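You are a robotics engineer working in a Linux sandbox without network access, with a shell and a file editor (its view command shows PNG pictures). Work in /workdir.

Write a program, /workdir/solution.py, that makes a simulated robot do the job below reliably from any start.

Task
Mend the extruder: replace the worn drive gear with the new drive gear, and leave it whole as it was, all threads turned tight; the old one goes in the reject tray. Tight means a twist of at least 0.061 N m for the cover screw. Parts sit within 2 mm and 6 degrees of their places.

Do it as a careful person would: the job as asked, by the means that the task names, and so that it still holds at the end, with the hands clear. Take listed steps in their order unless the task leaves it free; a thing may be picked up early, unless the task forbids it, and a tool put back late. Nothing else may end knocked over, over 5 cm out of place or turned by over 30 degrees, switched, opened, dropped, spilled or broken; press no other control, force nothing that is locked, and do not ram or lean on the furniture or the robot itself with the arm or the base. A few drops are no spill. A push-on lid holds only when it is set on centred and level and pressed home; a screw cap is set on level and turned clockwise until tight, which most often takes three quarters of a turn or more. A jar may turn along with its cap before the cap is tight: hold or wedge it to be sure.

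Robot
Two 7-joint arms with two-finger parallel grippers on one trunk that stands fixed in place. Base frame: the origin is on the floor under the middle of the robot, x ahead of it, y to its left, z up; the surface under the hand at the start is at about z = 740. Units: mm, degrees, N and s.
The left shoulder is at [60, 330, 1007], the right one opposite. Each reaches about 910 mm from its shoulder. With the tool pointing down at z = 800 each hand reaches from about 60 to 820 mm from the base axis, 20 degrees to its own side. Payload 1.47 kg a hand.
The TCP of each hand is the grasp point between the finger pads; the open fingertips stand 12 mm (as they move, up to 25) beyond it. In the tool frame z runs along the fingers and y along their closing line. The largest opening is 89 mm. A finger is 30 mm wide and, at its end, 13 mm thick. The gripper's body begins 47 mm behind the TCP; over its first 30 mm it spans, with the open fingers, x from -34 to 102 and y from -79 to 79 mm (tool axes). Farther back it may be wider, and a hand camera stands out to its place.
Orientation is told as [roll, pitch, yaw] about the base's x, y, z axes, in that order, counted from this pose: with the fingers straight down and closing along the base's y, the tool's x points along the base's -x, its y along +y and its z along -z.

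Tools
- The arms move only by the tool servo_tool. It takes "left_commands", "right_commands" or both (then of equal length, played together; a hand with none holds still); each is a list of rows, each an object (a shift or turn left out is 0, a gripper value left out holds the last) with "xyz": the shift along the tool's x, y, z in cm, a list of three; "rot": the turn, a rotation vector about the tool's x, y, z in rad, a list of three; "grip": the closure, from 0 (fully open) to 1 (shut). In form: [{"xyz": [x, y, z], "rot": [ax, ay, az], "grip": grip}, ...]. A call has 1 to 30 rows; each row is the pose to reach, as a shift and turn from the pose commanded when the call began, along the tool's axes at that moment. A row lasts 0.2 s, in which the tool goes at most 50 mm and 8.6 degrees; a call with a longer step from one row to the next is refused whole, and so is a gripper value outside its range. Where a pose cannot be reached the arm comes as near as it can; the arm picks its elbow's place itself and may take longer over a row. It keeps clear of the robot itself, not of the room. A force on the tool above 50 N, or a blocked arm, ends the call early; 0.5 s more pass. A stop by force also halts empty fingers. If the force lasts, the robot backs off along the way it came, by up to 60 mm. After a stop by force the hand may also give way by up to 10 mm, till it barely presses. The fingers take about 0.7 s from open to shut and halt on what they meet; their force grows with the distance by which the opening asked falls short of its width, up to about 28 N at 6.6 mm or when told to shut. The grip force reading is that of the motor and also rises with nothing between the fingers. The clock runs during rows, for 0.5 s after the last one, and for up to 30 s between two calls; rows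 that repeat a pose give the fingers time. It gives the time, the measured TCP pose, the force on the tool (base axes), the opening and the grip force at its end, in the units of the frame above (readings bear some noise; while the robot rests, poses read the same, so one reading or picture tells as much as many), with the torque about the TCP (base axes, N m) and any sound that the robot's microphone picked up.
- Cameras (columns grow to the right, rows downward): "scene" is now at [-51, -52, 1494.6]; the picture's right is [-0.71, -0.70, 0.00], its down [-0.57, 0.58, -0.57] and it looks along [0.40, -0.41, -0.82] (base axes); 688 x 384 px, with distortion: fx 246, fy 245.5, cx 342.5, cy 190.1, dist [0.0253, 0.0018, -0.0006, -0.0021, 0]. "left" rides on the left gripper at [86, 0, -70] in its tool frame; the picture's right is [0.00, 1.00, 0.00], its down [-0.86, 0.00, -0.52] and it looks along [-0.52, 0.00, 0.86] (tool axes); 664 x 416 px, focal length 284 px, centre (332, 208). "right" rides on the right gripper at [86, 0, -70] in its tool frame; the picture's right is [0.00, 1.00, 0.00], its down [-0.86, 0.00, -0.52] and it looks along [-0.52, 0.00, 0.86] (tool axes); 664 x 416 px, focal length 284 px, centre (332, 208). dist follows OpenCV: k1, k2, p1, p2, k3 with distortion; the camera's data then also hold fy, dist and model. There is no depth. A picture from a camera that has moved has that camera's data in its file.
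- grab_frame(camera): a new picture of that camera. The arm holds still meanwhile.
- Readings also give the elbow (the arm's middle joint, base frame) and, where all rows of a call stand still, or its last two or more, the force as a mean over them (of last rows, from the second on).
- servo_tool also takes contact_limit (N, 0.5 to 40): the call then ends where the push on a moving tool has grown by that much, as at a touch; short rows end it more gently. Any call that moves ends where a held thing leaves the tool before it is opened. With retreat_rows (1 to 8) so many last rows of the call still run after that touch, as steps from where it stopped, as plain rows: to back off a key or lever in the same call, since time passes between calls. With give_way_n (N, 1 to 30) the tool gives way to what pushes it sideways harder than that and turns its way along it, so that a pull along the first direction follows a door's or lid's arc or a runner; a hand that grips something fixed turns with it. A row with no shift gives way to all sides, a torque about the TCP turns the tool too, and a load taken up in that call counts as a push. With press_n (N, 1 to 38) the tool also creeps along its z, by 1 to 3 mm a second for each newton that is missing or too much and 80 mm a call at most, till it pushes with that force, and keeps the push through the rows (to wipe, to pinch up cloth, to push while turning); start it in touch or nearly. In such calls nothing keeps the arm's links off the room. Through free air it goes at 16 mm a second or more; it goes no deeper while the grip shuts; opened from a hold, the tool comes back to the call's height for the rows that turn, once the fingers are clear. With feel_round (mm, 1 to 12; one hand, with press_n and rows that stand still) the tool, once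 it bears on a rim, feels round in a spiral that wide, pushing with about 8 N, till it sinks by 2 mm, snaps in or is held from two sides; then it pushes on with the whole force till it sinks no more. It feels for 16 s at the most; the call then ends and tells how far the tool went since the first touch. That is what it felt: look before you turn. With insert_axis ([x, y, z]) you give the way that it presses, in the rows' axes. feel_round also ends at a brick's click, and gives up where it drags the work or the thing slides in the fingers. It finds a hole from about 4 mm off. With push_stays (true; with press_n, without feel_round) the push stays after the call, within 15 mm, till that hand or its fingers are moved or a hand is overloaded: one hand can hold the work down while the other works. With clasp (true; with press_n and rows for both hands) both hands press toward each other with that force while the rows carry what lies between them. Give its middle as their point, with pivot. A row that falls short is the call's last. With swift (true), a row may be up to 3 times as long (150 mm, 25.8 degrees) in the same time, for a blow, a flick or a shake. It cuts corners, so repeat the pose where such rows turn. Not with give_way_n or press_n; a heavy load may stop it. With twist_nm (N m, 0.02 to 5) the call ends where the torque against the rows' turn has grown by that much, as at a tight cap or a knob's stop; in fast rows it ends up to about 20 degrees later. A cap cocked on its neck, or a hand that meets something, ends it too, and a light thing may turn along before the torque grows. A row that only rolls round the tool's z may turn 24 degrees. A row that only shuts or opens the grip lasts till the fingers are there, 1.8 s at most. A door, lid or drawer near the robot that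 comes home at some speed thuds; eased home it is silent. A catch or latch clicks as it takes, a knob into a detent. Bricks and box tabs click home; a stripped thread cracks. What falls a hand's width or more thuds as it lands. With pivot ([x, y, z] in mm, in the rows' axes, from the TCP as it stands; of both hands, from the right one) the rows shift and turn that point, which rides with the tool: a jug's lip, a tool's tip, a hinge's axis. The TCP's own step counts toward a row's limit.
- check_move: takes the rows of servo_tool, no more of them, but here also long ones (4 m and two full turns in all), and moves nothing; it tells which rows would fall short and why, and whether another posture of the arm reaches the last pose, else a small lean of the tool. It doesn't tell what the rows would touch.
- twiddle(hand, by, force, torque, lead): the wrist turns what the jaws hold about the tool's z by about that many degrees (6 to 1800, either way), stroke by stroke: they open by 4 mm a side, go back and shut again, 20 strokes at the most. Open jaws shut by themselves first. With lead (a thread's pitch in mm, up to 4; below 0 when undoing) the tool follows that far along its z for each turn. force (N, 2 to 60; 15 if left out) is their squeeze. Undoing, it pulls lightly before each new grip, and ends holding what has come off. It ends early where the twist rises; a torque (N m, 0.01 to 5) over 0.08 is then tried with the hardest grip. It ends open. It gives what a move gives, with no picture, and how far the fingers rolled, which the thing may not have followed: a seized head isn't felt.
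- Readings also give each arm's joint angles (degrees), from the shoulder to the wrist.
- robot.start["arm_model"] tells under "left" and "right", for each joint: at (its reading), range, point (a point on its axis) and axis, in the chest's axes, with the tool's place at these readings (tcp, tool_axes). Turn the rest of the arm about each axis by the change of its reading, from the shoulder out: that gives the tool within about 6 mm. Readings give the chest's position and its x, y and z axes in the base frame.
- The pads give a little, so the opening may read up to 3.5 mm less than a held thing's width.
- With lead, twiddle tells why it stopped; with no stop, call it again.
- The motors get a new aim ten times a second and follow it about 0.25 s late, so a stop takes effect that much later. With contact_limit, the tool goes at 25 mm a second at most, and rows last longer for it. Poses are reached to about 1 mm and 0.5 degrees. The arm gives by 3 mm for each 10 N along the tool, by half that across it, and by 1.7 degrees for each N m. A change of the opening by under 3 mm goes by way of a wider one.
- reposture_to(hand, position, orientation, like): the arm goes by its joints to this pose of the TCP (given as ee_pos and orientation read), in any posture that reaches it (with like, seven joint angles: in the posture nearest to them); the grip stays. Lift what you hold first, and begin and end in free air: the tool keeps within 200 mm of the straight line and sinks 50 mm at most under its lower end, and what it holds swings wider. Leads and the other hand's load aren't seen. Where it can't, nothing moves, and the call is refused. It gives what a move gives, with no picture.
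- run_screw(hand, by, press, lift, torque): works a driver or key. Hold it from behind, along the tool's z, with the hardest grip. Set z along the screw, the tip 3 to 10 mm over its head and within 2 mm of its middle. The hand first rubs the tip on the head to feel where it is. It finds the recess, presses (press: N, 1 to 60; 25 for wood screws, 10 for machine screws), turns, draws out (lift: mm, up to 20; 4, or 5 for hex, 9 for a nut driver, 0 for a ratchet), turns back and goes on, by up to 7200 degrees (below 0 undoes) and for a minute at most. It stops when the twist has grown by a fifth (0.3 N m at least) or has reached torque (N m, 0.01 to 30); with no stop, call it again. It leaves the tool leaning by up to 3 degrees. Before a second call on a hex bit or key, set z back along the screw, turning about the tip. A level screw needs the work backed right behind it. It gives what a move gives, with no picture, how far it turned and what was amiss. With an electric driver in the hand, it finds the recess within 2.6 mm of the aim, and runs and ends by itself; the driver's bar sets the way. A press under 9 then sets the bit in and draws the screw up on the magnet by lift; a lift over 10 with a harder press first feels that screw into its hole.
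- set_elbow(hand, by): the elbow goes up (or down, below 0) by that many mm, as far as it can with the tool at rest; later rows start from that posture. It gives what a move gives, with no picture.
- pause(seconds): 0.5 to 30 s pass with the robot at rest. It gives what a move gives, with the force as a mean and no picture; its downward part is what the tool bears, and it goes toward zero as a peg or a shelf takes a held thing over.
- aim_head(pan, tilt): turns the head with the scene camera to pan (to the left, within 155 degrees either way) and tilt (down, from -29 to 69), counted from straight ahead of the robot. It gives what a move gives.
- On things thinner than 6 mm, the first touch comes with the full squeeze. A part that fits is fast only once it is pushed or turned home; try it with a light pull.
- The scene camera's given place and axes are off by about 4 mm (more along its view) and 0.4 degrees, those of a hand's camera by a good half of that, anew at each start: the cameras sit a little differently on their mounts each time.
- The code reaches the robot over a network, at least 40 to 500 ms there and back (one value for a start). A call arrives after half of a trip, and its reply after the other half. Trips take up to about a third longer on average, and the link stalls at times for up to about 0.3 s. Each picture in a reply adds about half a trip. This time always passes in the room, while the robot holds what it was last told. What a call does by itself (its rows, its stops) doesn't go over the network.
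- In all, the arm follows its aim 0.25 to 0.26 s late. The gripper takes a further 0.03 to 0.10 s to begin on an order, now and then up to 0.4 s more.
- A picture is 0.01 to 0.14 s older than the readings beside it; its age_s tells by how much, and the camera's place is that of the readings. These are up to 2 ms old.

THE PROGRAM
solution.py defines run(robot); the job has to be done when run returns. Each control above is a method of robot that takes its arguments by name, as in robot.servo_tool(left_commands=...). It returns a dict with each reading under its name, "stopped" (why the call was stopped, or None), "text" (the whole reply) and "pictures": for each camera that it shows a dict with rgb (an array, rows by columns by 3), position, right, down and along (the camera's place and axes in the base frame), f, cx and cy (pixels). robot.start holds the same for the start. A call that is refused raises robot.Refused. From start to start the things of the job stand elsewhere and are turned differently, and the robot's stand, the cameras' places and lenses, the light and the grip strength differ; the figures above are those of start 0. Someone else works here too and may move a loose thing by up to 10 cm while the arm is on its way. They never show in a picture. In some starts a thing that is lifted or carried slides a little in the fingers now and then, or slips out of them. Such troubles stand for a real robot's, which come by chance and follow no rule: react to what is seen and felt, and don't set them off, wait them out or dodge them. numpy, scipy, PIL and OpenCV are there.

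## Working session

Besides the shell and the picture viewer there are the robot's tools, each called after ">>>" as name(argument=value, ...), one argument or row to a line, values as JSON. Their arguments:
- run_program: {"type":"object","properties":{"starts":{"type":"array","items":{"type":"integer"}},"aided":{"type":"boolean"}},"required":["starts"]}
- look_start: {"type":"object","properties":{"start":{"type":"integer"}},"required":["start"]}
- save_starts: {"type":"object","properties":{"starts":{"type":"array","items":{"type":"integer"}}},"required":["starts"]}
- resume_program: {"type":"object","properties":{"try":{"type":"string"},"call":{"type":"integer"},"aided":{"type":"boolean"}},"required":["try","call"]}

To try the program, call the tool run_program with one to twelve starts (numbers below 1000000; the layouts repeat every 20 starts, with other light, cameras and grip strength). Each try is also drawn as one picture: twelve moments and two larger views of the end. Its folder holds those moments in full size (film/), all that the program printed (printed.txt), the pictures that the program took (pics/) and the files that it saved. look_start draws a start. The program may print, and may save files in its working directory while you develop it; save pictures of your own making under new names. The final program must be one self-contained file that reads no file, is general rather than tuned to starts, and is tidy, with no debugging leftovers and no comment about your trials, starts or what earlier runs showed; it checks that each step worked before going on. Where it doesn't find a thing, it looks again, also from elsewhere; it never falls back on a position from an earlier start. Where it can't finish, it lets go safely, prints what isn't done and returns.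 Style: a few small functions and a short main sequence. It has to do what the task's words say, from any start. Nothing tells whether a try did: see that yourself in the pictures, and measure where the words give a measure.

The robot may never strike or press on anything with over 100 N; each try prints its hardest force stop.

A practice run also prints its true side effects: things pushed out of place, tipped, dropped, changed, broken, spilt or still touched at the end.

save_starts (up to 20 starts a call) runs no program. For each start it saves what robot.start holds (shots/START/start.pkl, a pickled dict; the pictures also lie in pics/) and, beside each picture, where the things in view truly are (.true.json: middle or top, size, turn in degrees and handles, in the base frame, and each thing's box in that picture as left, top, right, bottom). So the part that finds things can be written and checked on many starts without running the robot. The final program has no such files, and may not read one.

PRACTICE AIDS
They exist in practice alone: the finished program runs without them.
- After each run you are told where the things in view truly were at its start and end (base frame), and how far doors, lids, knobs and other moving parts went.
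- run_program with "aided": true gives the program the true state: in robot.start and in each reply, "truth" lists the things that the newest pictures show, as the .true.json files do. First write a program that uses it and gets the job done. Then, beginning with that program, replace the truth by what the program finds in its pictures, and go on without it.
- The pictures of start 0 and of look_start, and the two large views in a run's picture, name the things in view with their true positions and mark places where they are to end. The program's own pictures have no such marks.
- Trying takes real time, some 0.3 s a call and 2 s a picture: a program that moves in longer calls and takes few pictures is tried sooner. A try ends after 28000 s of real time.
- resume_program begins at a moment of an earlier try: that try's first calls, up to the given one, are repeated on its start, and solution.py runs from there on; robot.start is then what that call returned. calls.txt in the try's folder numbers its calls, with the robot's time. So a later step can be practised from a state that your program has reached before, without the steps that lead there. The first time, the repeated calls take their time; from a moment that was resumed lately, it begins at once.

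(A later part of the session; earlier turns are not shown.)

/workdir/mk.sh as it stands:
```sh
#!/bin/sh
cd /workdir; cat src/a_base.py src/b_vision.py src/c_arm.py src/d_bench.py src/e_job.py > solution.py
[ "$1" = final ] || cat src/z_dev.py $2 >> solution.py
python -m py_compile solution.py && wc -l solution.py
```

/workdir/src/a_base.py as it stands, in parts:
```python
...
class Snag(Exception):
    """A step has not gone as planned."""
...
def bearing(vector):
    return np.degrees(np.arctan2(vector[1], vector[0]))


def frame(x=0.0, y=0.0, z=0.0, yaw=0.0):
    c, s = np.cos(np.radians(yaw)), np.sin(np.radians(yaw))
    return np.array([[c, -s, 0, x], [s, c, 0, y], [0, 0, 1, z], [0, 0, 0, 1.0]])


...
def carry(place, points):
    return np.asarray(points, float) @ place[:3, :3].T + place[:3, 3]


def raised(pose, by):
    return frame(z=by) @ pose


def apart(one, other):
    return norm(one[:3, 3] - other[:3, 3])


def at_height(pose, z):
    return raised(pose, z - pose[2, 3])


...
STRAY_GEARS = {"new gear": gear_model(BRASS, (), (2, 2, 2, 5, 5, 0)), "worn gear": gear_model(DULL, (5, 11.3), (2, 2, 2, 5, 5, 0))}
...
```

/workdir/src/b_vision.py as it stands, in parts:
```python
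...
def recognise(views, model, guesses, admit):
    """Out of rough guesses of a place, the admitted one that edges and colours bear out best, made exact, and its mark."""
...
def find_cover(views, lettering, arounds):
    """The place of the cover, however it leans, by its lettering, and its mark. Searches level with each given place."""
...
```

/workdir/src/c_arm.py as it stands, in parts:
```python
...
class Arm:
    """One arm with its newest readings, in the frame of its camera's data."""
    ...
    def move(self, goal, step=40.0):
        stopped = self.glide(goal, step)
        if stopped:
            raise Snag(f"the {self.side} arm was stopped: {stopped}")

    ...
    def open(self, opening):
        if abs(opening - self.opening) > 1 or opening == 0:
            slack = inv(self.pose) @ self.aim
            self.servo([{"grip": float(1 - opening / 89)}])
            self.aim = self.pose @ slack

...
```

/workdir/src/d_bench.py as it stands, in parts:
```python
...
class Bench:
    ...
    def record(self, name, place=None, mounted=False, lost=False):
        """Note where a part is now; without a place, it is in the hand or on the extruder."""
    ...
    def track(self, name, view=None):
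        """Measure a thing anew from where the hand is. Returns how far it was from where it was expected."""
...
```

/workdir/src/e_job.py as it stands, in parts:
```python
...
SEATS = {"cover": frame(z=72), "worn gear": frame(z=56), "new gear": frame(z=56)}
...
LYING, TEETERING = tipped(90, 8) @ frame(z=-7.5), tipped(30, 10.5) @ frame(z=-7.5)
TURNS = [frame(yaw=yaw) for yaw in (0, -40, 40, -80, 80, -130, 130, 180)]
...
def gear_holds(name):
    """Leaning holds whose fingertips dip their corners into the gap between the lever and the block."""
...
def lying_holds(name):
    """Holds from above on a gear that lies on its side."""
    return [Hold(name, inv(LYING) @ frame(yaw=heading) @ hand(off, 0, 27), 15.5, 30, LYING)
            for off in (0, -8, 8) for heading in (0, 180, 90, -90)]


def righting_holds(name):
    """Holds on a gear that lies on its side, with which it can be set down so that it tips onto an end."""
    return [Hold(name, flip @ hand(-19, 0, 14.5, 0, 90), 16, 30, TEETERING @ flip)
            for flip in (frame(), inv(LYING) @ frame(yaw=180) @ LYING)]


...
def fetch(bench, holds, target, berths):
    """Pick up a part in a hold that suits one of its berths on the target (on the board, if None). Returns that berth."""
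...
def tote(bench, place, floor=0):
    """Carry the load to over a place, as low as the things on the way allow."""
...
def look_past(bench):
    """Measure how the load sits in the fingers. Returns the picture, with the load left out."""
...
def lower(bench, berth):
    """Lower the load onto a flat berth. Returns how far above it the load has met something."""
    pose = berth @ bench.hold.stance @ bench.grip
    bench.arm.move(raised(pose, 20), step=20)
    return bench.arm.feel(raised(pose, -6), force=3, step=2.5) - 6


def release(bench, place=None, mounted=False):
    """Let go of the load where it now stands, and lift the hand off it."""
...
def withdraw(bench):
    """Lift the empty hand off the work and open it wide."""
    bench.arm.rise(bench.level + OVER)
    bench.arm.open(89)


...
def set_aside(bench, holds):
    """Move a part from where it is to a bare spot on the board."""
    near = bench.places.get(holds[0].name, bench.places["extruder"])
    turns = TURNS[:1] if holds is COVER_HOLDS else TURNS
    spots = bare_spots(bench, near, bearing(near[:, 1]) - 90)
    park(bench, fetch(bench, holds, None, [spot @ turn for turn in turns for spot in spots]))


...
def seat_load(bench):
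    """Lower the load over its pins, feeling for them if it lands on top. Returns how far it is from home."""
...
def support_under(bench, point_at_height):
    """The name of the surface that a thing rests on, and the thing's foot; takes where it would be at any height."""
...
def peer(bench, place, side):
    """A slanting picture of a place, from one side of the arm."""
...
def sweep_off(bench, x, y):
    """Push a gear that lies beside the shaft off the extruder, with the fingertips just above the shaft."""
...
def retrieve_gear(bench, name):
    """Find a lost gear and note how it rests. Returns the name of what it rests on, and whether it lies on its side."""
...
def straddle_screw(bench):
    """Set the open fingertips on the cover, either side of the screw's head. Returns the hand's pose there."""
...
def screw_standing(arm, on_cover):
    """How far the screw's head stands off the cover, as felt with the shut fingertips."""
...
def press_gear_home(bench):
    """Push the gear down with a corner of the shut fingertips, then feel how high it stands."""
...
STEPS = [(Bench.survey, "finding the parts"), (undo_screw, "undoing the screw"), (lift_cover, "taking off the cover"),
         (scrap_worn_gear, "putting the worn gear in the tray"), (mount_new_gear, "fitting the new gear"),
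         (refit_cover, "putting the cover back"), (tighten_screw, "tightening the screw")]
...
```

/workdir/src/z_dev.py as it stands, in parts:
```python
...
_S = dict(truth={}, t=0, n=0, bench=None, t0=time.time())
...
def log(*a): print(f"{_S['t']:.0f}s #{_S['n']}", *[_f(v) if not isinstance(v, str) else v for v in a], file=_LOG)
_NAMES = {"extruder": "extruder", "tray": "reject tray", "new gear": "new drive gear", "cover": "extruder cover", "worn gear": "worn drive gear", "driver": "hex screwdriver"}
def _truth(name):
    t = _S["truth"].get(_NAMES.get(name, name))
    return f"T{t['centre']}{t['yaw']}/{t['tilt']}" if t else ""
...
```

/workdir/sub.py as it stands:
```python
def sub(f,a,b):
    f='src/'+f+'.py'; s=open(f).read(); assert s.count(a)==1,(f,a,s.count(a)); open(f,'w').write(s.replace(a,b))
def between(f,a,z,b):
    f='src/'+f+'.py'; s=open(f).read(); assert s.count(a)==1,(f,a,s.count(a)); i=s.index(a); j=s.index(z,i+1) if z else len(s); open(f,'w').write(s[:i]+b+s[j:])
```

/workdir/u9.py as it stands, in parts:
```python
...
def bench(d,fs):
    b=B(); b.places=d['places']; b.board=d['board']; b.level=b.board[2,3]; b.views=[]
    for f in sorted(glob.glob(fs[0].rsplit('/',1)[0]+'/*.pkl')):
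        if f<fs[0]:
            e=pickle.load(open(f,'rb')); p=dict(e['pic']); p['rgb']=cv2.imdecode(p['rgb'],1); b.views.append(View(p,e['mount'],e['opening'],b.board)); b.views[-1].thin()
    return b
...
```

```bash
cd /workdir && cat src/e_job.py
```

```text
# ------------------------------------------------------------------ handling the parts

SEATS = {"cover": frame(z=72), "worn gear": frame(z=56), "new gear": frame(z=56)}
BOXES = {"cover": (-21, 21, -26, 29, -7, 14), "worn gear": (-8, 8, -8, 8, 0, 15), "new gear": (-8, 8, -8, 8, 0, 15)}
LYING, TEETERING = tipped(90, 8) @ frame(z=-7.5), tipped(30, 10.5) @ frame(z=-7.5)
TURNS = [frame(yaw=yaw) for yaw in (0, -40, 40, -80, 80, -130, 130, 180)]


class Hold:
    """A way to carry a part: the hand's pose on it, its width between the fingers, and how it is set down on the flat."""

    def __init__(self, name, grip, width, opening, stance=np.eye(4)):
        self.name, self.grip, self.width, self.opening, self.stance = name, grip, width, opening, stance
        self.box = np.array(BOXES[name], float)

    def points(self, grip):
        return np.vstack([hand_points(self.opening), carry(inv(grip), box_points([self.box], 10))])


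def gear_holds(name):
    """Leaning holds whose fingertips dip their corners into the gap between the lever and the block."""
    holds = []
    for heading, lean in ((90, 45), (-90, 30), (90, 38), (-90, 22)):
        sin, cos = np.sin(np.radians(lean)), np.cos(np.radians(lean))
        depth = 24.3 * sin * cos
        behind = (18.3 if heading > 0 else 13) - 3.5 - depth * sin / cos
        grip = hand(15 * cos - 25.2 * sin - behind, 0, 16 - depth + 25.2 * cos + 15 * sin, 0, lean)
        holds.append(Hold(name, frame(yaw=heading) @ grip, 16, 27))
    return holds


def lying_holds(name):
    """Holds from above on a gear that lies on its side."""
    return [Hold(name, inv(LYING) @ frame(yaw=heading) @ hand(off, 0, 27), 15.5, 30, LYING)
            for off in (0, -8, 8) for heading in (0, 180, 90, -90)]


def righting_holds(name):
    """Holds on a gear that lies on its side, with which it can be set down so that it tips onto an end."""
    return [Hold(name, flip @ hand(-19, 0, 14.5, 0, 90), 16, 30, TEETERING @ flip)
            for flip in (frame(), inv(LYING) @ frame(yaw=180) @ LYING)]


COVER_HOLDS = [Hold("cover", hand(0, 6, 25.5, heading), 42, 56) for heading in (90, -90)]
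ASKEW_COVER_HOLDS = (
    [Hold("cover", hand(0, y, z, heading), 42, 56) for z in (25.5, 28.5) for y in (6, -11, 14) for heading in (90, -90)]
    + [Hold("cover", hand(x, 1.5, z, heading), 55, 68) for z in (24, 27) for x in (0, -9, 9) for heading in (0, 180)])


def close_in(bench, name, offset, opening):
    """Bring the hand from over a thing to just above a pose on it. Returns False if the thing has moved.

    A lost part has just been measured from two sides, and is taken to be there.
    """
    arm, watch = bench.arm, name not in bench.lost
    if watch and bench.track(name) > 15:
        return False
    arm.move(bench.over(bench.places[name] @ offset))
    arm.open(opening)
    place = bench.places[name]
    arm.move(raised(place @ offset, 24))
    if watch and bench.track(name) > 4:
        return False
    if name == "extruder":
        bench.places[name] = place
    return True


def reach(bench, name, plans, route_of):
    """Bring a hand to just above a thing, following it if it is moved.

    Each plan begins with the hand's pose on the thing and its opening. Returns the plan that was taken.
    """
    for _ in range(4):
        plan = bench.begin(plans, route_of)
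        if close_in(bench, name, *plan[:2]):
            return plan
    raise Snag(f"the {name} does not keep still")


def standoff(arm, pose):
    """A pose beside the given one, from which the camera sees past the load."""
    return min((frame(*(frame(yaw=bearing(pose[:, 0]))[:2, :2] @ shift)) @ pose for shift in ([-55, 0], [0, 62], [0, -62])),
               key=lambda beside: abs(norm(carry(beside, [0, 0, -247])[:2] - arm.shoulder[:2]) - 420))


def fetch(bench, holds, target, berths):
    """Pick up a part in a hold that suits one of its berths on the target (on the board, if None). Returns that berth."""
    def route_of(arm, plan):
        offset, opening, hold, berth = plan
        start, points = bench.places[source] @ offset, hold.points(hold.grip)
        goal = bench.places.get(target, np.eye(4)) @ berth @ hold.stance @ hold.grip
        if min(bench.clearance(raised(start, z), hand_points(opening), [name, source]) for z in (0, 20)) < 1:
            return None
        if carry(start, hand_points(opening))[:, 2].min() < min(bench.level + 1, (start @ inv(hold.grip))[2, 3]):
            return None
        if min(bench.clearance(raised(goal, z), points, [name, target]) for z in (0, 20)) < 5:
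            return None
        stops = [start, standoff(arm, goal), goal] if target == "extruder" else [start, goal]
        ways = [bench.haul(a, b, points, ignore=[name]) for a, b in zip(stops, stops[1:])]
        return all(ways) and [bench.over(start), start] + sum(ways, []) + [goal]

    name, source, turns = holds[0].name, holds[0].name, [frame()]
    if name in bench.mounted:
        source, turns = "extruder", [SEATS[name]]
    elif name != "cover" and bench.places[name][2, 2] > 0.9:
        bench.places[name], turns = frame(*bench.places[name][:3, 3], bearing(bench.places["extruder"][:, 0])), TURNS
    plans = [(turn @ hold.grip, hold.opening, hold, berth) for turn in turns for berth in berths for hold in holds]
    offset, _, hold, berth = reach(bench, source, plans, route_of)
    pick_up(bench, hold, bench.places[source] @ offset)
    return berth


def pick_up(bench, hold, pose):
    arm = bench.arm
    arm.settle(raised(pose, 21))
    if arm.feel(pose, force=4, step=3) > 1.5:
        raise Snag(f"the fingers have met something over the {hold.name}")
    arm.shut()
    bench.hold, bench.grip, pose = hold, hold.grip @ frame(*carry(inv(pose), arm.pose[:3, 3]) * [1, 0, 1]), arm.pose
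    bench.record(hold.name)
    check_hold(bench)
    if arm.glide(raised(pose, 8), 1.5, contact_limit=8) and bench.holding:
        arm.move(pose, step=2)
        release(bench, mounted=True)
        bench.mounted |= {"screw"} if hold.name == "cover" else set()
        raise Snag(f"the {hold.name} does not come off")
    check_hold(bench)
    arm.move(raised(pose, 22), step=5)


def check_hold(bench):
    if not bench.holding:
        raise Snag(f"the {bench.hold.name} is not between the fingers")


def tote(bench, place, floor=0):
    """Carry the load to over a place, as low as the things on the way allow."""
    arm = bench.arm
    way = bench.haul(arm.aim, place @ bench.grip, bench.hold.points(bench.grip), floor)
    if not way:
        raise Snag(f"there is no clear way for the {bench.hold.name}")
    for pose in way:
        check_hold(bench)
        if apart(pose, arm.aim) > 2 or norm(rotation_of(inv(pose) @ arm.aim)) > 1:
            arm.move(pose, step=25)
    check_hold(bench)


def look_past(bench):
    """Measure how the load sits in the fingers. Returns the picture, with the load left out."""
    view, model, held = bench.look(), bench.models[bench.hold.name], bench.arm.pose @ inv(bench.grip)
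    fits = [fit([view], model, [held @ frame(0, y, 0)], (0.5, 2, 1, 2, 0.3, 0.3)) for y in (0, -2, 2, -4, 4)]
    place, _, _ = max(fits, key=lambda result: result[2])
    bench.grip = inv(place) @ bench.arm.pose
    view.blank(place, [bench.hold.box])
    return view


def lower(bench, berth):
    """Lower the load onto a flat berth. Returns how far above it the load has met something."""
    pose = berth @ bench.hold.stance @ bench.grip
    bench.arm.move(raised(pose, 20), step=20)
    return bench.arm.feel(raised(pose, -6), force=3, step=2.5) - 6


def release(bench, place=None, mounted=False):
    """Let go of the load where it now stands, and lift the hand off it."""
    arm, hold = bench.arm, bench.hold
    check_hold(bench)
    arm.open(hold.opening)
    bench.hold = None
    bench.record(hold.name, place, mounted, lost=hold.stance is LYING)
    arm.move(raised(arm.aim, 30), step=10)
    withdraw(bench)


def withdraw(bench):
    """Lift the empty hand off the work and open it wide."""
    bench.arm.rise(bench.level + OVER)
    bench.arm.open(89)


def bare_spots(bench, near, yaw):
    """Some places on the board that the newest pictures show to be bare and smooth, the handiest first."""
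    spots = [frame(*point, yaw) for point in carry(bench.board, board_grid(25, 60))]
    spots.sort(key=lambda spot: apart(spot, near) + 0.5 * norm(spot[:2, 3] - [420, 0]))
    found = []
    for spot in spots:
        points = carry(spot, BARE.spots)
        view = next((view for view in reversed(bench.views) if view.sample(view.free, points).all()), None)
        if view and view.bare(points) and bench.clearance(spot, BARE.edges) > 20:
            found += [spot] * all(apart(spot, other) > 50 for other in found + bench.bumps)
    return found[:6]


def park(bench, berth):
    """Put the load down on the board, and see that it stands there."""
    name = bench.hold.name
    tote(bench, berth @ bench.hold.stance)
    if lower(bench, berth) > 3 and name == "cover":
        bench.bumps.append(berth)
        raise Snag(f"the {name} has met something on the board")
    release(bench, berth)
    if name not in bench.lost:
        bench.track(name)


def set_aside(bench, holds):
    """Move a part from where it is to a bare spot on the board."""
    near = bench.places.get(holds[0].name, bench.places["extruder"])
    turns = TURNS[:1] if holds is COVER_HOLDS else TURNS
    spots = bare_spots(bench, near, bearing(near[:, 1]) - 90)
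    park(bench, fetch(bench, holds, None, [spot @ turn for turn in turns for spot in spots]))


def line_up(bench):
    """Hold the load just above its seat on the extruder. Returns the hand's pose for the seat."""
    arm, seat = bench.arm, SEATS[bench.hold.name]
    for _ in range(4):
        tote(bench, standoff(arm, bench.places["extruder"] @ seat @ bench.grip) @ inv(bench.grip), floor=100)
        if bench.track("extruder", look_past(bench)) > 15:
            continue
        tote(bench, bench.places["extruder"] @ seat, floor=100)
        arm.move(raised(bench.places["extruder"] @ seat @ bench.grip, 22), step=15)
        if bench.track("extruder", look_past(bench)) < 4:
            pose = bench.places["extruder"] @ seat @ bench.grip
            arm.settle(raised(pose, 17))
            return pose
    raise Snag("the extruder does not keep still")


def seat_load(bench):
    """Lower the load over its pins, feeling for them if it lands on top. Returns how far it is from home."""
    arm, pose = bench.arm, line_up(bench)
    if not arm.feel(raised(pose, -3.5), force=3, step=1.5):
        raise Snag(f"the {bench.hold.name} has missed the extruder")
    check_hold(bench)
    arm.press(7)
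    if arm.pose[2, 3] - pose[2, 3] > 2.5:
        arm.press(10, feel_round=3)
    return abs(arm.pose[2, 3] - pose[2, 3])


def point_at(bench, point):
    """Bring a corner of the shut fingertips to just above a point on the extruder. Returns the hand's pose on it."""
    def route_of(arm, plan):
        pose = bench.places["extruder"] @ plan[0]
        return [bench.over(pose), pose]

    plans = [(hand(*point, heading, lean) @ frame(15, 0, -tip_reach(0) - 0.4), 0) for heading, lean in ((-90, 30), (90, 45), (-90, 22))]
    offset, _ = reach(bench, "extruder", plans, route_of)
    bench.arm.settle(raised(bench.places["extruder"] @ offset, 18))
    return bench.places["extruder"] @ offset


# ------------------------------------------------------------------ parts that have got away

SUPPORTS = [("extruder", (23, 29), 56), ("extruder", (60, 50), 12), ("tray", (45, 35), 4), ("board", BOARD_HALF, 0)]


def support_under(bench, point_at_height):
    """The name of the surface that a thing rests on, and the thing's foot; takes where it would be at any height."""
    for name, half, height in SUPPORTS:
        point = point_at_height(bench.level + height)
        if np.all(np.abs(carry(inv(bench.places.get(name, bench.board)), point)[:2]) < half):
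            return name, frame(*point[:2], bench.level + height)
    return "table", frame(*point_at_height(bench.level - 8)[:2], bench.level - 8)


def find_gear(bench, name, views, near):
    """The place of a gear round a given one, standing or lying, and its mark."""
    def admit(place):
        """On the board, the dull gear can only be where the board was once bare."""
        points = carry(place, model.spots)
        if name == "new gear" or support_under(bench, lambda z: points.mean(0))[0] in ("extruder", "tray"):
            return True
        return any(view.bare(points) for view in bench.views)

    model, feet = STRAY_GEARS[name], [bench.places["extruder"] @ frame(z=z) for z in (56, 60, 64, 68)]
    feet += [support_under(bench, lambda z: view.cast(pixel, z + 11)[0])[1] for view in views for pixel in view.specks()]
    stances = [frame()] + [frame(yaw=yaw) @ LYING for yaw in range(0, 180, 20)]
    return recognise(views, model, [foot @ stance for foot in feet if norm((foot - near)[:2, 3]) < 150 for stance in stances], admit)


def peer(bench, place, side):
    """A slanting picture of a place, from one side of the arm."""
    def route_of(arm, plan):
        return [bench.over(frame(*place[:3, 3], arm.azimuth(place)) @ plan)]

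    bench.begin([hand(-back, 0, 0, side * turn, lean) for lean in (0, 15, 30) for back in (0, 50) for turn in (90, 60)], route_of)
    return bench.look()


def examine(bench, name, near):
    """The best match of a part round a place, as seen from two sides, and its mark."""
    views = [peer(bench, near, side) for side in (-1, 1)]
    if name == "cover":
        return find_cover(views, bench.lettering, [frame(*near[:2, 3], bench.level + z) for z in (0, 4, 8, 12, 16, 72, 76, 80)])
    return find_gear(bench, name, views, near)


def seek(bench, name):
    """Look for a part, first where it was lost and then all over the board. Returns its place."""
    near = bench.places.get(name, bench.board)
    sweep = [bench.board @ frame(x, y) for x in (-85, 85) for y in range(-280, 281, 140)]
    for spot in [near] + sorted(sweep, key=lambda spot: apart(spot, near)):
        with contextlib.suppress(Snag):
            place, mark = examine(bench, name, spot)
            if mark > 0.3 and (mark < 0.5 or norm((place - spot)[:2, 3]) > 60):
                place, mark = examine(bench, name, place)
            if mark > 0.4:
                return place
    raise Snag(f"the {name} is not to be seen")


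def sweep_off(bench, x, y):
    """Push a gear that lies beside the shaft off the extruder, with the fingertips just above the shaft."""
    pose = point_at(bench, (-12.5 * np.sign(x), 0, 69))
    arm, axes = bench.arm, bench.places["extruder"][:3, :3]
    if abs(arm.feel(raised(pose, -3), force=2, step=1) - 3) > 1.8:
        raise Snag("the fingertips have not found the shaft")
    arm.move(frame(*axes @ [0, np.clip(y, -4, 4), 0.7]) @ arm.pose, step=3)
    arm.glide(frame(*axes @ [26 * np.sign(x), 0, 0]) @ arm.aim, 2.5, contact_limit=5)
    arm.move(raised(arm.aim, 20), step=10)
    withdraw(bench)


def retrieve_gear(bench, name):
    """Find a lost gear and note how it rests. Returns the name of what it rests on, and whether it lies on its side."""
    for _ in range(3):
        place = seek(bench, name)
        middle, lying = carry(place, [0, 0, 7.5]), abs(place[2, 2]) < 0.7
        support, foot = support_under(bench, lambda z: middle)
        x, y, z = carry(inv(bench.places["extruder"]), middle)
        foot = foot if abs(middle[2] - 7.75 - foot[2, 3]) < 2 else at_height(foot, middle[2] - 7.75)
        bench.record(name, foot @ frame(yaw=bearing(place[:, 2])) @ LYING if lying else foot, lost=True)
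        if np.hypot(x, y) < 2.5 and abs(z - 64.5) < 3 and not lying:
            bench.record(name, mounted=True)
        if support != "extruder" or not (56 < z < 68 and abs(x) > 6):
            return support, lying
        sweep_off(bench, x, y)
    raise Snag(f"the {name} is stuck beside the shaft")


def retrieve_cover(bench):
    """Find the cover if it is lost, and lay it on the board if it is not flat there."""
    if "cover" in bench.lost:
        place = seek(bench, "cover")
        flat = abs(carry(place, [0, 0, 0])[2] - bench.level) < 2.5 and place[2, 2] > 0.997
        bench.record("cover", frame(*place[:2, 3], bench.level, bearing(place[:, 0])) if flat else place, lost=True)
        if not flat:
            set_aside(bench, ASKEW_COVER_HOLDS)


def let_go(bench):
    """Put down what the hand still holds, and lift the hand clear."""
    arm, hold = bench.arm, bench.hold
    if bench.holding:
        held, partner = arm.aim @ inv(bench.grip), bench.other(arm).bones(bench.other(arm).joints)
        berths = bare_spots(bench, held, bearing((held @ inv(hold.stance))[:, 1]) - 90)
        poses = [berth @ hold.stance @ bench.grip for berth in berths]
        eases = [bench.ease(arm, arm.joints, [bench.over(pose), pose], partner) for pose in poses]
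        if not berths:
            raise Snag(f"there is no room to put down the {hold.name}")
        arm.move(raised(arm.aim, 22), step=5)
        park(bench, berths[np.argmax(eases)])
    elif hold:
        bench.hold = None
        bench.record(hold.name, at_height(frame(*arm.pose[:3, 3]), bench.level), lost=True)
    if arm.opening > 3:
        arm.open(min(89, arm.opening + 8))
    withdraw(bench)


# ------------------------------------------------------------------ the steps

def straddle_screw(bench):
    """Set the open fingertips on the cover, either side of the screw's head. Returns the hand's pose there."""
    def route_of(arm, plan):
        pose = bench.places["extruder"] @ plan[0]
        if abs(wrap(bearing(pose[:, 0]) - arm.azimuth(pose))) < 50:
            return [bench.over(pose), pose] + [pose @ frame(yaw=roll) for roll in (150, 0, -150)]

    plans = [(hand(0, 21, 81 + tip_reach(18), heading), 18) for heading in (90, 0, 180, -90)]
    offset, _ = reach(bench, "extruder", plans, route_of)
    pose = bench.places["extruder"] @ offset
    bench.arm.settle(raised(pose, 13))
    if abs(bench.arm.feel(raised(pose, -3.5), force=2.5, step=1.5) - 3.5) > 2.2:
        raise Snag("the fingertips have not found the cover")
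    return at_height(pose, bench.arm.pose[2, 3])


def screw_standing(arm, on_cover):
    """How far the screw's head stands off the cover, as felt with the shut fingertips."""
    home = raised(on_cover, 5 + tip_reach(0) - tip_reach(18))
    arm.move(at_height(arm.aim, home[2, 3] + 11), step=10)
    arm.shut()
    standing = arm.feel(at_height(arm.aim, home[2, 3] - 2.5), force=2.5, step=1) - 2.5
    arm.move(raised(arm.aim, 4), step=10)
    arm.open(18)
    if standing < -1.5:
        raise Snag("the screw is not in the cover")
    return standing


def turn_screw(arm, **options):
    """Turn the screw with the fingers until that ends by itself. Returns why it has."""
    for _ in range(6):
        stopped = arm.twiddle(**options)
        if stopped:
            return stopped
    return "it turns without end"


def undo_screw(bench):
    on_cover, arm = straddle_screw(bench), bench.arm
    arm.move(raised(on_cover, 0.5 + (max(0, screw_standing(arm, on_cover)) if bench.retrying else 0)), step=5)
    stopped = turn_screw(arm, by=-1800, lead=-0.8)
    if "come off" not in stopped:
        raise Snag(f"the screw has not come loose: {stopped}")
    arm.feel(raised(arm.aim, -8), force=2, step=1)
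    arm.open(18)
    bench.mounted.remove("screw")
    withdraw(bench)


def lift_cover(bench):
    if "screw" in bench.mounted:
        undo_screw(bench)
    if "cover" in bench.mounted:
        set_aside(bench, COVER_HOLDS)
    retrieve_cover(bench)


def scrap_worn_gear(bench):
    name, holds = "worn gear", gear_holds("worn gear")
    if name in bench.lost:
        support, lying = retrieve_gear(bench, name)
        if support == "tray":
            return
        holds = lying_holds(name) if lying else holds
    elif name in bench.places and support_under(bench, lambda z: bench.places[name][:3, 3])[0] == "tray":
        bench.track(name)
        return
    square = frame(z=4, yaw=bearing((inv(bench.places["tray"]) @ bench.places["extruder"])[:, 0]))
    berth = fetch(bench, holds, "tray", [square @ turn for turn in TURNS])
    berth = bench.places["tray"] @ berth
    for _ in range(4):
        tote(bench, berth @ bench.hold.stance)
        moved = bench.track("tray", look_past(bench))
        berth = frame(*carry(bench.places["tray"], [0, 0, 4]), bearing(berth[:, 0]))
        if moved < 10:
            break
    lower(bench, berth)
    release(bench, berth)
    scrap_worn_gear(bench)


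def mount_new_gear(bench):
    name = "new gear"
    if name in bench.lost:
        support, lying = retrieve_gear(bench, name)
        if name in bench.lost and (lying or support == "extruder"):
            set_aside(bench, (righting_holds(name) + lying_holds(name)) if lying else gear_holds(name))
            return mount_new_gear(bench)
    if name not in bench.mounted:
        fetch(bench, gear_holds(name), "extruder", [SEATS[name]])
        bench.arm.sounds = ""
        short = seat_load(bench)
        if short > 9:
            raise Snag("the new gear has not found the shaft")
        release(bench, mounted=True)
        if short < 2.5 and bench.arm.sounds.endswith("snap"):
            return
    press_gear_home(bench)


def press_gear_home(bench):
    """Push the gear down with a corner of the shut fingertips, then feel how high it stands."""
    pose, arm = point_at(bench, (0, 0, 71)), bench.arm
    if arm.feel(raised(pose, -3), force=3, step=2):
        arm.press(12)
    arm.move(raised(arm.aim, 5))
    if abs(arm.feel(raised(pose, -3), force=2.5, step=1) - 3) > 1.3:
        bench.record("new gear", bench.places["extruder"], lost=True)
        raise Snag("the new gear is not home")
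    withdraw(bench)


def refit_cover(bench):
    retrieve_cover(bench)
    if "cover" not in bench.mounted:
        fetch(bench, COVER_HOLDS, "extruder", [SEATS["cover"]])
        if seat_load(bench) > 2.5:
            raise Snag("the cover has not found its pins")
        release(bench, mounted=True)


def tighten_screw(bench):
    on_cover, arm = straddle_screw(bench), bench.arm
    standing = screw_standing(arm, on_cover)
    arm.move(raised(on_cover, 0.4 + max(0, standing)), step=5)
    stopped = turn_screw(arm, by=1800, lead=0.8, torque=0.1)
    if "rose to the torque" not in stopped:
        raise Snag(f"the screw has not come tight: {stopped}")
    if screw_standing(arm, on_cover) > 1:
        raise Snag("the screw has come tight before it is down")
    withdraw(bench)


STEPS = [(Bench.survey, "finding the parts"), (undo_screw, "undoing the screw"), (lift_cover, "taking off the cover"),
         (scrap_worn_gear, "putting the worn gear in the tray"), (mount_new_gear, "fitting the new gear"),
         (refit_cover, "putting the cover back"), (tighten_screw, "tightening the screw")]


def attempt(bench, step, tries=8):
    """Try a step until it has worked, letting go and looking again after each snag. Returns the last snag, or None."""
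    trouble = None
    for _ in range(tries):
        bench.retrying = trouble is not None
        try:
            if trouble:
                let_go(bench)
                if step is not Bench.survey and bench.lost & {"extruder", "tray"}:
                    bench.survey()
            step(bench)
            return None
        except Snag as snag:
            trouble = snag
    return trouble


def run(robot):
    bench = Bench(robot)
    for number, (step, _) in enumerate(STEPS):
        trouble = attempt(bench, step)
        if trouble:
            print(f"Not done ({trouble}):", "; ".join(words for _, words in STEPS[number:]))
            break
    attempt(bench, let_go, tries=3)
```

```bash
cd /workdir && cat src/z_dev.py fault.py sub.py L H.py
```

```text
# ---- development logging
import pickle, time, traceback, sys
np.set_printoptions(suppress=True, linewidth=250, precision=1)
_LOG = open("log.txt", "w", buffering=1)
_S = dict(truth={}, t=0, n=0, bench=None, t0=time.time())
def _d(P): return np.r_[P[:3, 3], bearing(P[:, 0])]
def _f(v):
    if isinstance(v, np.ndarray) and v.shape == (4, 4):
        if v[2, 2] < 0: return str(np.r_[v[:3, 3], bearing(v[:, 1]) + 90, np.degrees(np.arctan2(v[2, 0], -v[2, 2]))])
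        return str(np.r_[_d(v), np.degrees(np.arccos(min(1, v[2, 2])))])
    if isinstance(v, (float, np.floating)): return f"{v:.2f}"
    if isinstance(v, (tuple, list)): return "(" + " ".join(map(_f, v)) + ")" if len(v) < 5 else "[..]"
    if isinstance(v, (str, int, bool, np.bool_, type(None))): return str(v)[:150]
    return getattr(v, "name", getattr(v, "side", ""))
def log(*a): print(f"{_S['t']:.0f}s #{_S['n']}", *[_f(v) if not isinstance(v, str) else v for v in a], file=_LOG)
_NAMES = {"extruder": "extruder", "tray": "reject tray", "new gear": "new drive gear", "cover": "extruder cover", "worn gear": "worn drive gear", "driver": "hex screwdriver"}
def _truth(name):
    t = _S["truth"].get(_NAMES.get(name, name))
    return f"T{t['centre']}{t['yaw']}/{t['tilt']}" if t else ""
class _Spy:
    def __init__(self, robot): self.r, self.start, self.Refused = robot, robot.start, robot.Refused; self.take(robot.start)
    def take(self, r):
        for t in r.get("truth") or []: _S["truth"][t["name"]] = t
        _S["t"] = r.get("t", _S["t"])
    def __getattr__(self, name):
        def call(**k):
            r = getattr(self.r, name)(**k); self.take(r); _S["n"] += 1
            side = k.get("hand") or ("left" if "left_commands" in k else "right")
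            if name == "twiddle" or r.get("stopped") or r.get("heard") or "press_n" in k:
                log("   >", name, str({a: b for a, b in k.items() if a in ("by", "press_n", "feel_round", "contact_limit")}), side, str(r[side + "_ee_pos"]), "F", str(r[side + "_contact_force"]), "w", r[side + "_width"],
                    "rolled", str(r.get("fingers rolled")), "heard", str(r.get("heard")), "el", str(round(r[side + "_elbow"][1])), (r["stopped"] or "").replace("the force on the tool changed by as much as was asked", "touch")[:110])
            return r
        return call
def _trace(owner, name, after=None):
    inner = getattr(owner, name) if owner else globals()[name]
    def outer(*a, **k):
        t = time.time(); r = inner(*a, **k)
        log(name, *[v for v in a if isinstance(v, (str, Hold))], "->", r, *(after(r, *a) if after else ()), f"({time.time() - t:.1f})")
        return r
    outer.__name__ = name
    setattr(owner, name, outer) if owner else globals().__setitem__(name, outer)
_pic = Arm.picture
def _picture(arm):
    p = _pic(arm); b = _S["bench"]; f = sys._getframe(1); names = []
    while f and len(names) < 8:
        if f.f_code.co_name not in ("outer", "look", "run", "_run", "<module>", "<listcomp>"): names.append(f.f_code.co_name)
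        f = f.f_back
    q = dict(p); q["rgb"] = cv2.imencode(".png", p["rgb"])[1]
    pickle.dump(dict(pic=q, side=arm.side, pose=arm.pose, opening=arm.opening, mount=arm.mount, board=b.board, places=dict(b.places), mounted=set(b.mounted), grip=b.grip, load=b.hold and b.hold.name, lettering=b.lettering, truth=dict(_S["truth"]), stack=names), open(f"{_S['n']:03d}_{names[0]}.pkl", "wb"))
    return p
Arm.picture = _picture
_init = Bench.__init__
def _binit(self, robot): _init(self, robot); _S["bench"] = self
Bench.__init__ = _binit
_trace(Bench, "track", lambda r, b, name, *a: (b.places[name], _truth(name)))
_trace(Bench, "spot", lambda r, b, v, name, *a: (b.places.get(name), _truth(name)))
_trace(Bench, "calibrate", lambda r, b, arm: (arm.side, str(np.r_[arm.mount[:3, 3], rotation_of(arm.mount)].round(2).tolist()), b.places["extruder"], _truth("extruder")))
_trace(Arm, "swing", lambda r, arm, pose, q: (arm.side, pose, str(q.round()), str(arm.joints.round())))
_trace(Arm, "feel", lambda r, arm, goal, *a: (goal, arm.pose))
_trace(None, "look_past", lambda r, b: (b.hold.name, b.grip))
_trace(None, "pick_up", lambda r, b, *a: (b.grip, b.arm.force[2]))
_trace(None, "examine", lambda r, b, name, *a: (_truth(name),))
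for _n in ("seat_load", "line_up", "screw_standing", "lower", "let_go", "retrieve_gear", "sweep_off", "set_aside"): _trace(None, _n)
_sn = Snag.__init__
def _snag(self, *a): log("SNAG", *a); _sn(self, *a); _S["snags"] = _S.get("snags", 0) + 1
Snag.__init__ = _snag
_att = attempt
def attempt(bench, step, **k):
    log("=====", step.__name__)
    pickle.dump(dict(board=bench.board, places=bench.places, mounted=bench.mounted, lost=bench.lost, side=bench.arm.side, n=_S["n"], arms={s: (a.mount, a.calibrated, a.offsets) for s, a in bench.arms.items()}), open(f"state_{step.__name__}.st", "wb"))
    return _att(bench, step, **k)
_run = run
def run(robot):
    try: _run(_Spy(robot))
    except Exception: log(traceback.format_exc()); print("CRASH", traceback.format_exc()[-300:])
    if _S.get("snags"): print("snags", _S["snags"])
    log("END real", time.time() - _S["t0"])


# ---- practice: let go of loads on purpose
_F = dict(rng=None, done=set(), plan=None, count=0)
FAULT_LIFT = 0.5
def _drop(bench):
    arm = bench.arm; _F["plan"] = None
    log("FAULT", bench.load.name, arm.pose @ inv(bench.grip))
    arm.open(bench.load.width + 7); arm.open(0)
_pick = pick_up
def pick_up(bench, load, pose, grip):
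    if _F["rng"] is None: _F["rng"] = np.random.default_rng(int(abs(bench.board[:2, 3].sum() + bench.level) * 1e4))
    key = (load.name, load.name in bench.mounted and "new gear" not in bench.mounted) if load is COVER_LOAD else load.name
    _F["plan"] = None
    if key not in _F["done"]:
        _F["done"].add(key); r = _F["rng"]
        _F["plan"] = ("lift", r.uniform(14, 22)) if r.random() < FAULT_LIFT else ("haul", r.uniform(25, 170))
        _F["count"] = 0
    _pick(bench, load, pose, grip)
_glide = Arm.glide
def _fglide(arm, goal, step, **k):
    b = _S["bench"]
    if _F["plan"] and b.holding and "contact_limit" not in k:
        left = _F["plan"][1] - _F["count"]; d = apart(arm.aim, goal); _F["count"] += d
        if d >= left:
            _glide(arm, between(arm.aim, goal, max(left, 0) / d), step); _drop(b)
            return "the held thing left the tool"
    return _glide(arm, goal, step, **k)
Arm.glide = _fglide
_seek = seek
_ex = examine
def examine(*a):
    _F['looks'] += 1
    if _F['looks'] > 4: raise KeyError
    return _ex(*a)
def seek(bench, load):
    _F['looks'] = 0
    try: model, place = _seek(bench, load)
    except (Snag, KeyError): model = None
    t = _S["truth"][_NAMES[load.name]]; T = frame(*t["centre"], t["yaw"])
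    if model and norm(carry(place, model.parts[0].box.reshape(3, 2).mean(1)) - T[:3, 3]) < 3.5:
        log("SEEK ok", place, _truth(load.name)); return model, place
    log("SEEK WRONG", place if model else None, _truth(load.name)); _S["wrong"] = _S.get("wrong", 0) + 1
    views = [peer(bench, T, side) for side in (-70, 70)]
    t = _S["truth"][_NAMES[load.name]]; T = frame(*t["centre"], t["yaw"])
    if load is COVER_LOAD: guesses = [(STRAY_COVER, T @ frame(0, -1.5, -4.5))]
    elif t["tilt"] < 20 or t["tilt"] > 160: guesses = [(load.model, T @ frame(z=-7.5))]
    else: guesses = [(LYING_LOADS[load.name].model, T @ frame(z=-8, yaw=yaw) @ LYING) for yaw in range(0, 180, 20)]
    model, place, mark = recognise(views, guesses, lambda *a: True)
    log("ORACLE", place, mark, _truth(load.name))
    if not model: raise Snag("oracle")
    return model, place
def tighten_screw(bench):
    on_cover = straddle_screw(bench); log("standing", screw_standing(bench.arm, on_cover), _truth("cover screw"), _truth("new gear")); withdraw(bench)
STEPS[-1] = (tighten_screw, "t")
def sub(f,a,b):
    f='src/'+f+'.py'; s=open(f).read(); assert s.count(a)==1,(f,a,s.count(a)); open(f,'w').write(s.replace(a,b))
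def between(f,a,z,b):
    f='src/'+f+'.py'; s=open(f).read(); assert s.count(a)==1,(f,a,s.count(a)); i=s.index(a); j=s.index(z,i+1) if z else len(s); open(f,'w').write(s[:i]+b+s[j:])
#!/bin/sh
# L run from-pattern [n]
sed -n "/$2/,\$p" runs/$1/log.txt | sed 's/rolled None //; s/heard None //; s/stopped in row//; s/; the commanded.*//; s/servo_tool //; s/   */ /g; s/ ([0-9.]*)$//; s/\.0,/,/g; s/\.0\]/]/g; s/ -*0\. -*0\. \]/]/; s/contact_limit/cl/' | head -${3:-400} | cut -c1-${W:-200}
import pickle,glob,time,sys,re
exec(''.join(open(f'/workdir/src/{n}.py').read() for n in('a_base','b_vision','c_arm','d_bench','e_job')))
np.set_printoptions(suppress=True,linewidth=200,precision=1)
def tf(t,z=748): return frame(t['centre'][0],t['centre'][1],z,t['yaw'])
def desc(P): return np.r_[P[:3,3],bearing(P[:,0]),np.degrees(P[2,1]),np.degrees(-P[2,0])]
def load(fn,mount=None):
    d=pickle.load(open(fn,'rb')); p=dict(d['pic']); p['rgb']=cv2.imdecode(p['rgb'],1)
    d['view']=View(p,d['mount'] if mount is None else mount,d['opening'],d['board']); return d
def cropv(v,c,half,size,pts=None):
    u=v.project(c); dd=carry(inv(v.camera),c)[2]; s=size/2/(half*284/dd)
    im=cv2.warpAffine(v.image.astype(np.uint8),np.array([[s,0,size/2-s*u[0]],[0,s,size/2-s*u[1]]]),(size,size),flags=cv2.INTER_CUBIC)
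    if pts is not None:
        for p in (v.project(pts)-u)*s+size/2: cv2.circle(im,tuple(np.round(p).astype(int)),1,(0,255,0),-1)
    return im
def crop(fn,name,half=75,size=300):
    d=load(fn); return cropv(d['view'],np.array(d['truth'][name]['centre']),half,size)
def num(f): return int(f.split('/')[-1][:3])
def first(run,after,n=2): return [f for f in sorted(glob.glob(f'runs/{run}/*peer.pkl')) if num(f)>after][:n]
```

```bash
cd /workdir && cat > fault.py <<'EOF'


# ---- practice: let go of loads on purpose
_F = dict(rng=None, done=set(), plan=None, count=0, looks=0)
FAULT_LIFT = 0.5
def _drop(bench):
    arm = bench.arm; _F["plan"] = None
    log("FAULT", bench.hold.name, arm.pose @ inv(bench.grip))
    arm.open(bench.hold.width + 7); arm.open(0)
_pick = pick_up
def pick_up(bench, hold, pose):
    if _F["rng"] is None: _F["rng"] = np.random.default_rng(int(abs(bench.board[:2, 3].sum() + bench.level) * 1e4))
    key = (hold.name, "new gear" in bench.mounted)
    _F["plan"] = None
    if key not in _F["done"]:
        _F["done"].add(key); r = _F["rng"]
        _F["plan"] = ("lift", r.uniform(6, 14)) if r.random() < FAULT_LIFT else ("haul", r.uniform(17, 170))
        _F["count"] = 0
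    _pick(bench, hold, pose)
_glide = Arm.glide
def _fglide(arm, goal, step, **k):
    b = _S["bench"]
    if _F["plan"] and b.holding and "contact_limit" not in k:
        left = _F["plan"][1] - _F["count"]; d = apart(arm.aim, goal); _F["count"] += d
        if d >= left:
            _glide(arm, between(arm.aim, goal, max(left, 0) / d), step); _drop(b)
            return "the held thing left the tool"
    return _glide(arm, goal, step, **k)
Arm.glide = _fglide
_seek = seek
_ex = examine
def examine(*a):
    _F['looks'] += 1
    if _F['looks'] > 4: raise KeyError
    return _ex(*a)
def seek(bench, name):
    _F['looks'] = 0
    try: place = _seek(bench, name)
    except (Snag, KeyError): place = None
    t = _S["truth"][_NAMES[name]]; T = frame(*t["centre"], t["yaw"])
    if place is not None and norm(carry(place, [0, 1.5, 4.5] if name == "cover" else [0, 0, 7.5]) - T[:3, 3]) < 3.5:
        log("SEEK ok", place, _truth(name)); return place
    log("SEEK WRONG", place, _truth(name)); print("wrong", name)
    views = [peer(bench, T, side) for side in (-1, 1)]
    t = _S["truth"][_NAMES[name]]; T = frame(*t["centre"], t["yaw"])
    if name == "cover": place, mark = find_cover(views, bench.lettering, [frame(*T[:2, 3], T[2, 3] - 4.5)])
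    else:
        if t["tilt"] < 20 or t["tilt"] > 160: guesses = [T @ frame(z=-7.5)]
        else: guesses = [T @ frame(z=-8, yaw=yaw) @ LYING for yaw in range(0, 180, 20)]
        place, mark = recognise(views, STRAY_GEARS[name], guesses, lambda *a: True)
    log("ORACLE", place, mark, _truth(name))
    if place is None: raise Snag("oracle")
    return place
def tighten_screw(bench):
    on_cover = straddle_screw(bench); log("standing", screw_standing(bench.arm, on_cover), _truth("cover screw"), _truth("new gear")); withdraw(bench)
STEPS[-1] = (tighten_screw, "t")
EOF
cat > ed.py <<'EOF'
from sub import *
between('e_job','def scrap_worn_gear(bench):','def press_gear_home','''def drop_in_tray(bench, holds):
    square = frame(z=4, yaw=bearing((inv(bench.places["tray"]) @ bench.places["extruder"])[:, 0]))
    berth = fetch(bench, holds, "tray", [square @ turn for turn in TURNS])
    berth = bench.places["tray"] @ berth
    for _ in range(4):
        tote(bench, berth @ bench.hold.stance)
        moved = bench.track("tray", look_past(bench))
        berth = frame(*carry(bench.places["tray"], [0, 0, 4]), bearing(berth[:, 0]))
        if moved < 10:
            break
    lower(bench, berth)
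    release(bench, berth)


def scrap_worn_gear(bench):
    name = "worn gear"
    for _ in range(3):
        support, lying = retrieve_gear(bench, name) if name in bench.lost else (None, False)
        if support == "tray":
            return
        drop_in_tray(bench, lying_holds(name) if lying else gear_holds(name))
        if name not in bench.lost:
            bench.track(name)
            return
    raise Snag("the worn gear does not stay in the tray")


def stand_up(bench, name):
    """Find a gear if it is lost, and see to it that it stands on an end, on the board or the shaft."""
    for _ in range(4):
        support, lying = retrieve_gear(bench, name) if name in bench.lost else (None, False)
        if name in bench.mounted or not (lying or support == "extruder"):
            return
        set_aside(bench, (righting_holds(name) + lying_holds(name)) if lying else gear_holds(name))
    raise Snag(f"the {name} does not stand up")


def mount_new_gear(bench):
    name = "new gear"
    stand_up(bench, name)
    if name not in bench.mounted:
        fetch(bench, gear_holds(name), "extruder", [SEATS[name]])
        bench.arm.sounds = ""
        short = seat_load(bench)
        if short > 9:
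            raise Snag("the new gear has not found the shaft")
        release(bench, mounted=True)
        if short < 2.5 and bench.arm.sounds.endswith("snap"):
            return
    press_gear_home(bench)


''')
EOF
python ed.py && ./mk.sh dev fault.py; free -m
```

```text
1540 solution.py
               total        used        free      shared  buff/cache   available
Mem:            3987         359        3382          13         473        3627
Swap:              0           0           0
```

```bash
cd /workdir && cat > ed.py <<'EOF'
from sub import *
between('e_job','def scrap_worn_gear(bench):','def mount_new_gear','''def scrap_worn_gear(bench):
    name = "worn gear"
    for _ in range(4):
        support, lying = rest_of(bench, name)
        if support == "tray":
            return
        drop_in_tray(bench, lying_holds(name) if lying else gear_holds(name))
    raise Snag("the worn gear does not stay in the tray")


def stand_up(bench, name):
    """See to it that a gear stands on an end, on the shaft or beside the extruder."""
    for _ in range(4):
        support, lying = rest_of(bench, name)
        if not lying and support != "extruder":
            return
        set_aside(bench, (righting_holds(name) + lying_holds(name)) if lying else gear_holds(name))
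    raise Snag(f"the {name} does not stand up")


''')
between('e_job','def retrieve_gear(bench, name):','def retrieve_cover','''def retrieve_gear(bench, name):
    """Find a lost gear and note its place; sweep it out first if it lies beside the shaft."""
    for _ in range(3):
        place = seek(bench, name)
        middle, lying = carry(place, [0, 0, 7.5]), abs(place[2, 2]) < 0.7
        support, foot = support_under(bench, lambda z: middle)
        x, y, z = carry(inv(bench.places["extruder"]), middle)
        foot = foot if abs(middle[2] - 7.75 - foot[2, 3]) < 2 else at_height(foot, middle[2] - 7.75)
        bench.record(name, foot @ frame(yaw=bearing(place[:, 2])) @ LYING if lying else foot, lost=True)
        if np.hypot(x, y) < 2.5 and abs(z - 64.5) < 3 and not lying:
            bench.record(name, mounted=True)
        if support != "extruder" or not (56 < z < 68 and abs(x) > 6):
            return
        sweep_off(bench, x, y)
    raise Snag(f"the {name} is stuck beside the shaft")


def rest_of(bench, name):
    """The name of what a gear rests on, and whether it lies on its side. A lost gear is looked for."""
    if name in bench.lost:
        retrieve_gear(bench, name)
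    if name in bench.mounted:
        return "shaft", False
    place = bench.places[name]
    return support_under(bench, lambda z: carry(place, [0, 0, 7.5]))[0], abs(place[2, 2]) < 0.7


''')
sub('e_job','''    """Let go of the load where it now stands, and lift the hand off it."""''','''    """Let go of the load, lift the hand off it, and see that it stands at the place, if one is given."""''')
sub('e_job','''    arm.move(raised(arm.aim, 30), step=10)
    withdraw(bench)
''','''    arm.move(raised(arm.aim, 30), step=10)
    withdraw(bench)
    if not mounted and hold.name not in bench.lost:
        bench.track(hold.name)
''')
sub('e_job','''    release(bench, berth)
    if name not in bench.lost:
        bench.track(name)
''','''    release(bench, berth)
''')
sub('e_job','''"""Put the load down on the board, and see that it stands there."""''','''"""Put the load down on the board."""''')
EOF
python ed.py && ./mk.sh dev fault.py; grep -n "TEETERING\|stance is" src/*.py
```

```text
1547 solution.py
src/e_job.py:7:LYING, TEETERING = tipped(90, 8) @ frame(z=-7.5), tipped(30, 10.5) @ frame(z=-7.5)
src/e_job.py:42:    return [Hold(name, flip @ hand(-19, 0, 14.5, 0, 90), 16, 30, TEETERING @ flip)
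src/e_job.py:175:    bench.record(hold.name, place, mounted, lost=hold.stance is LYING)
```

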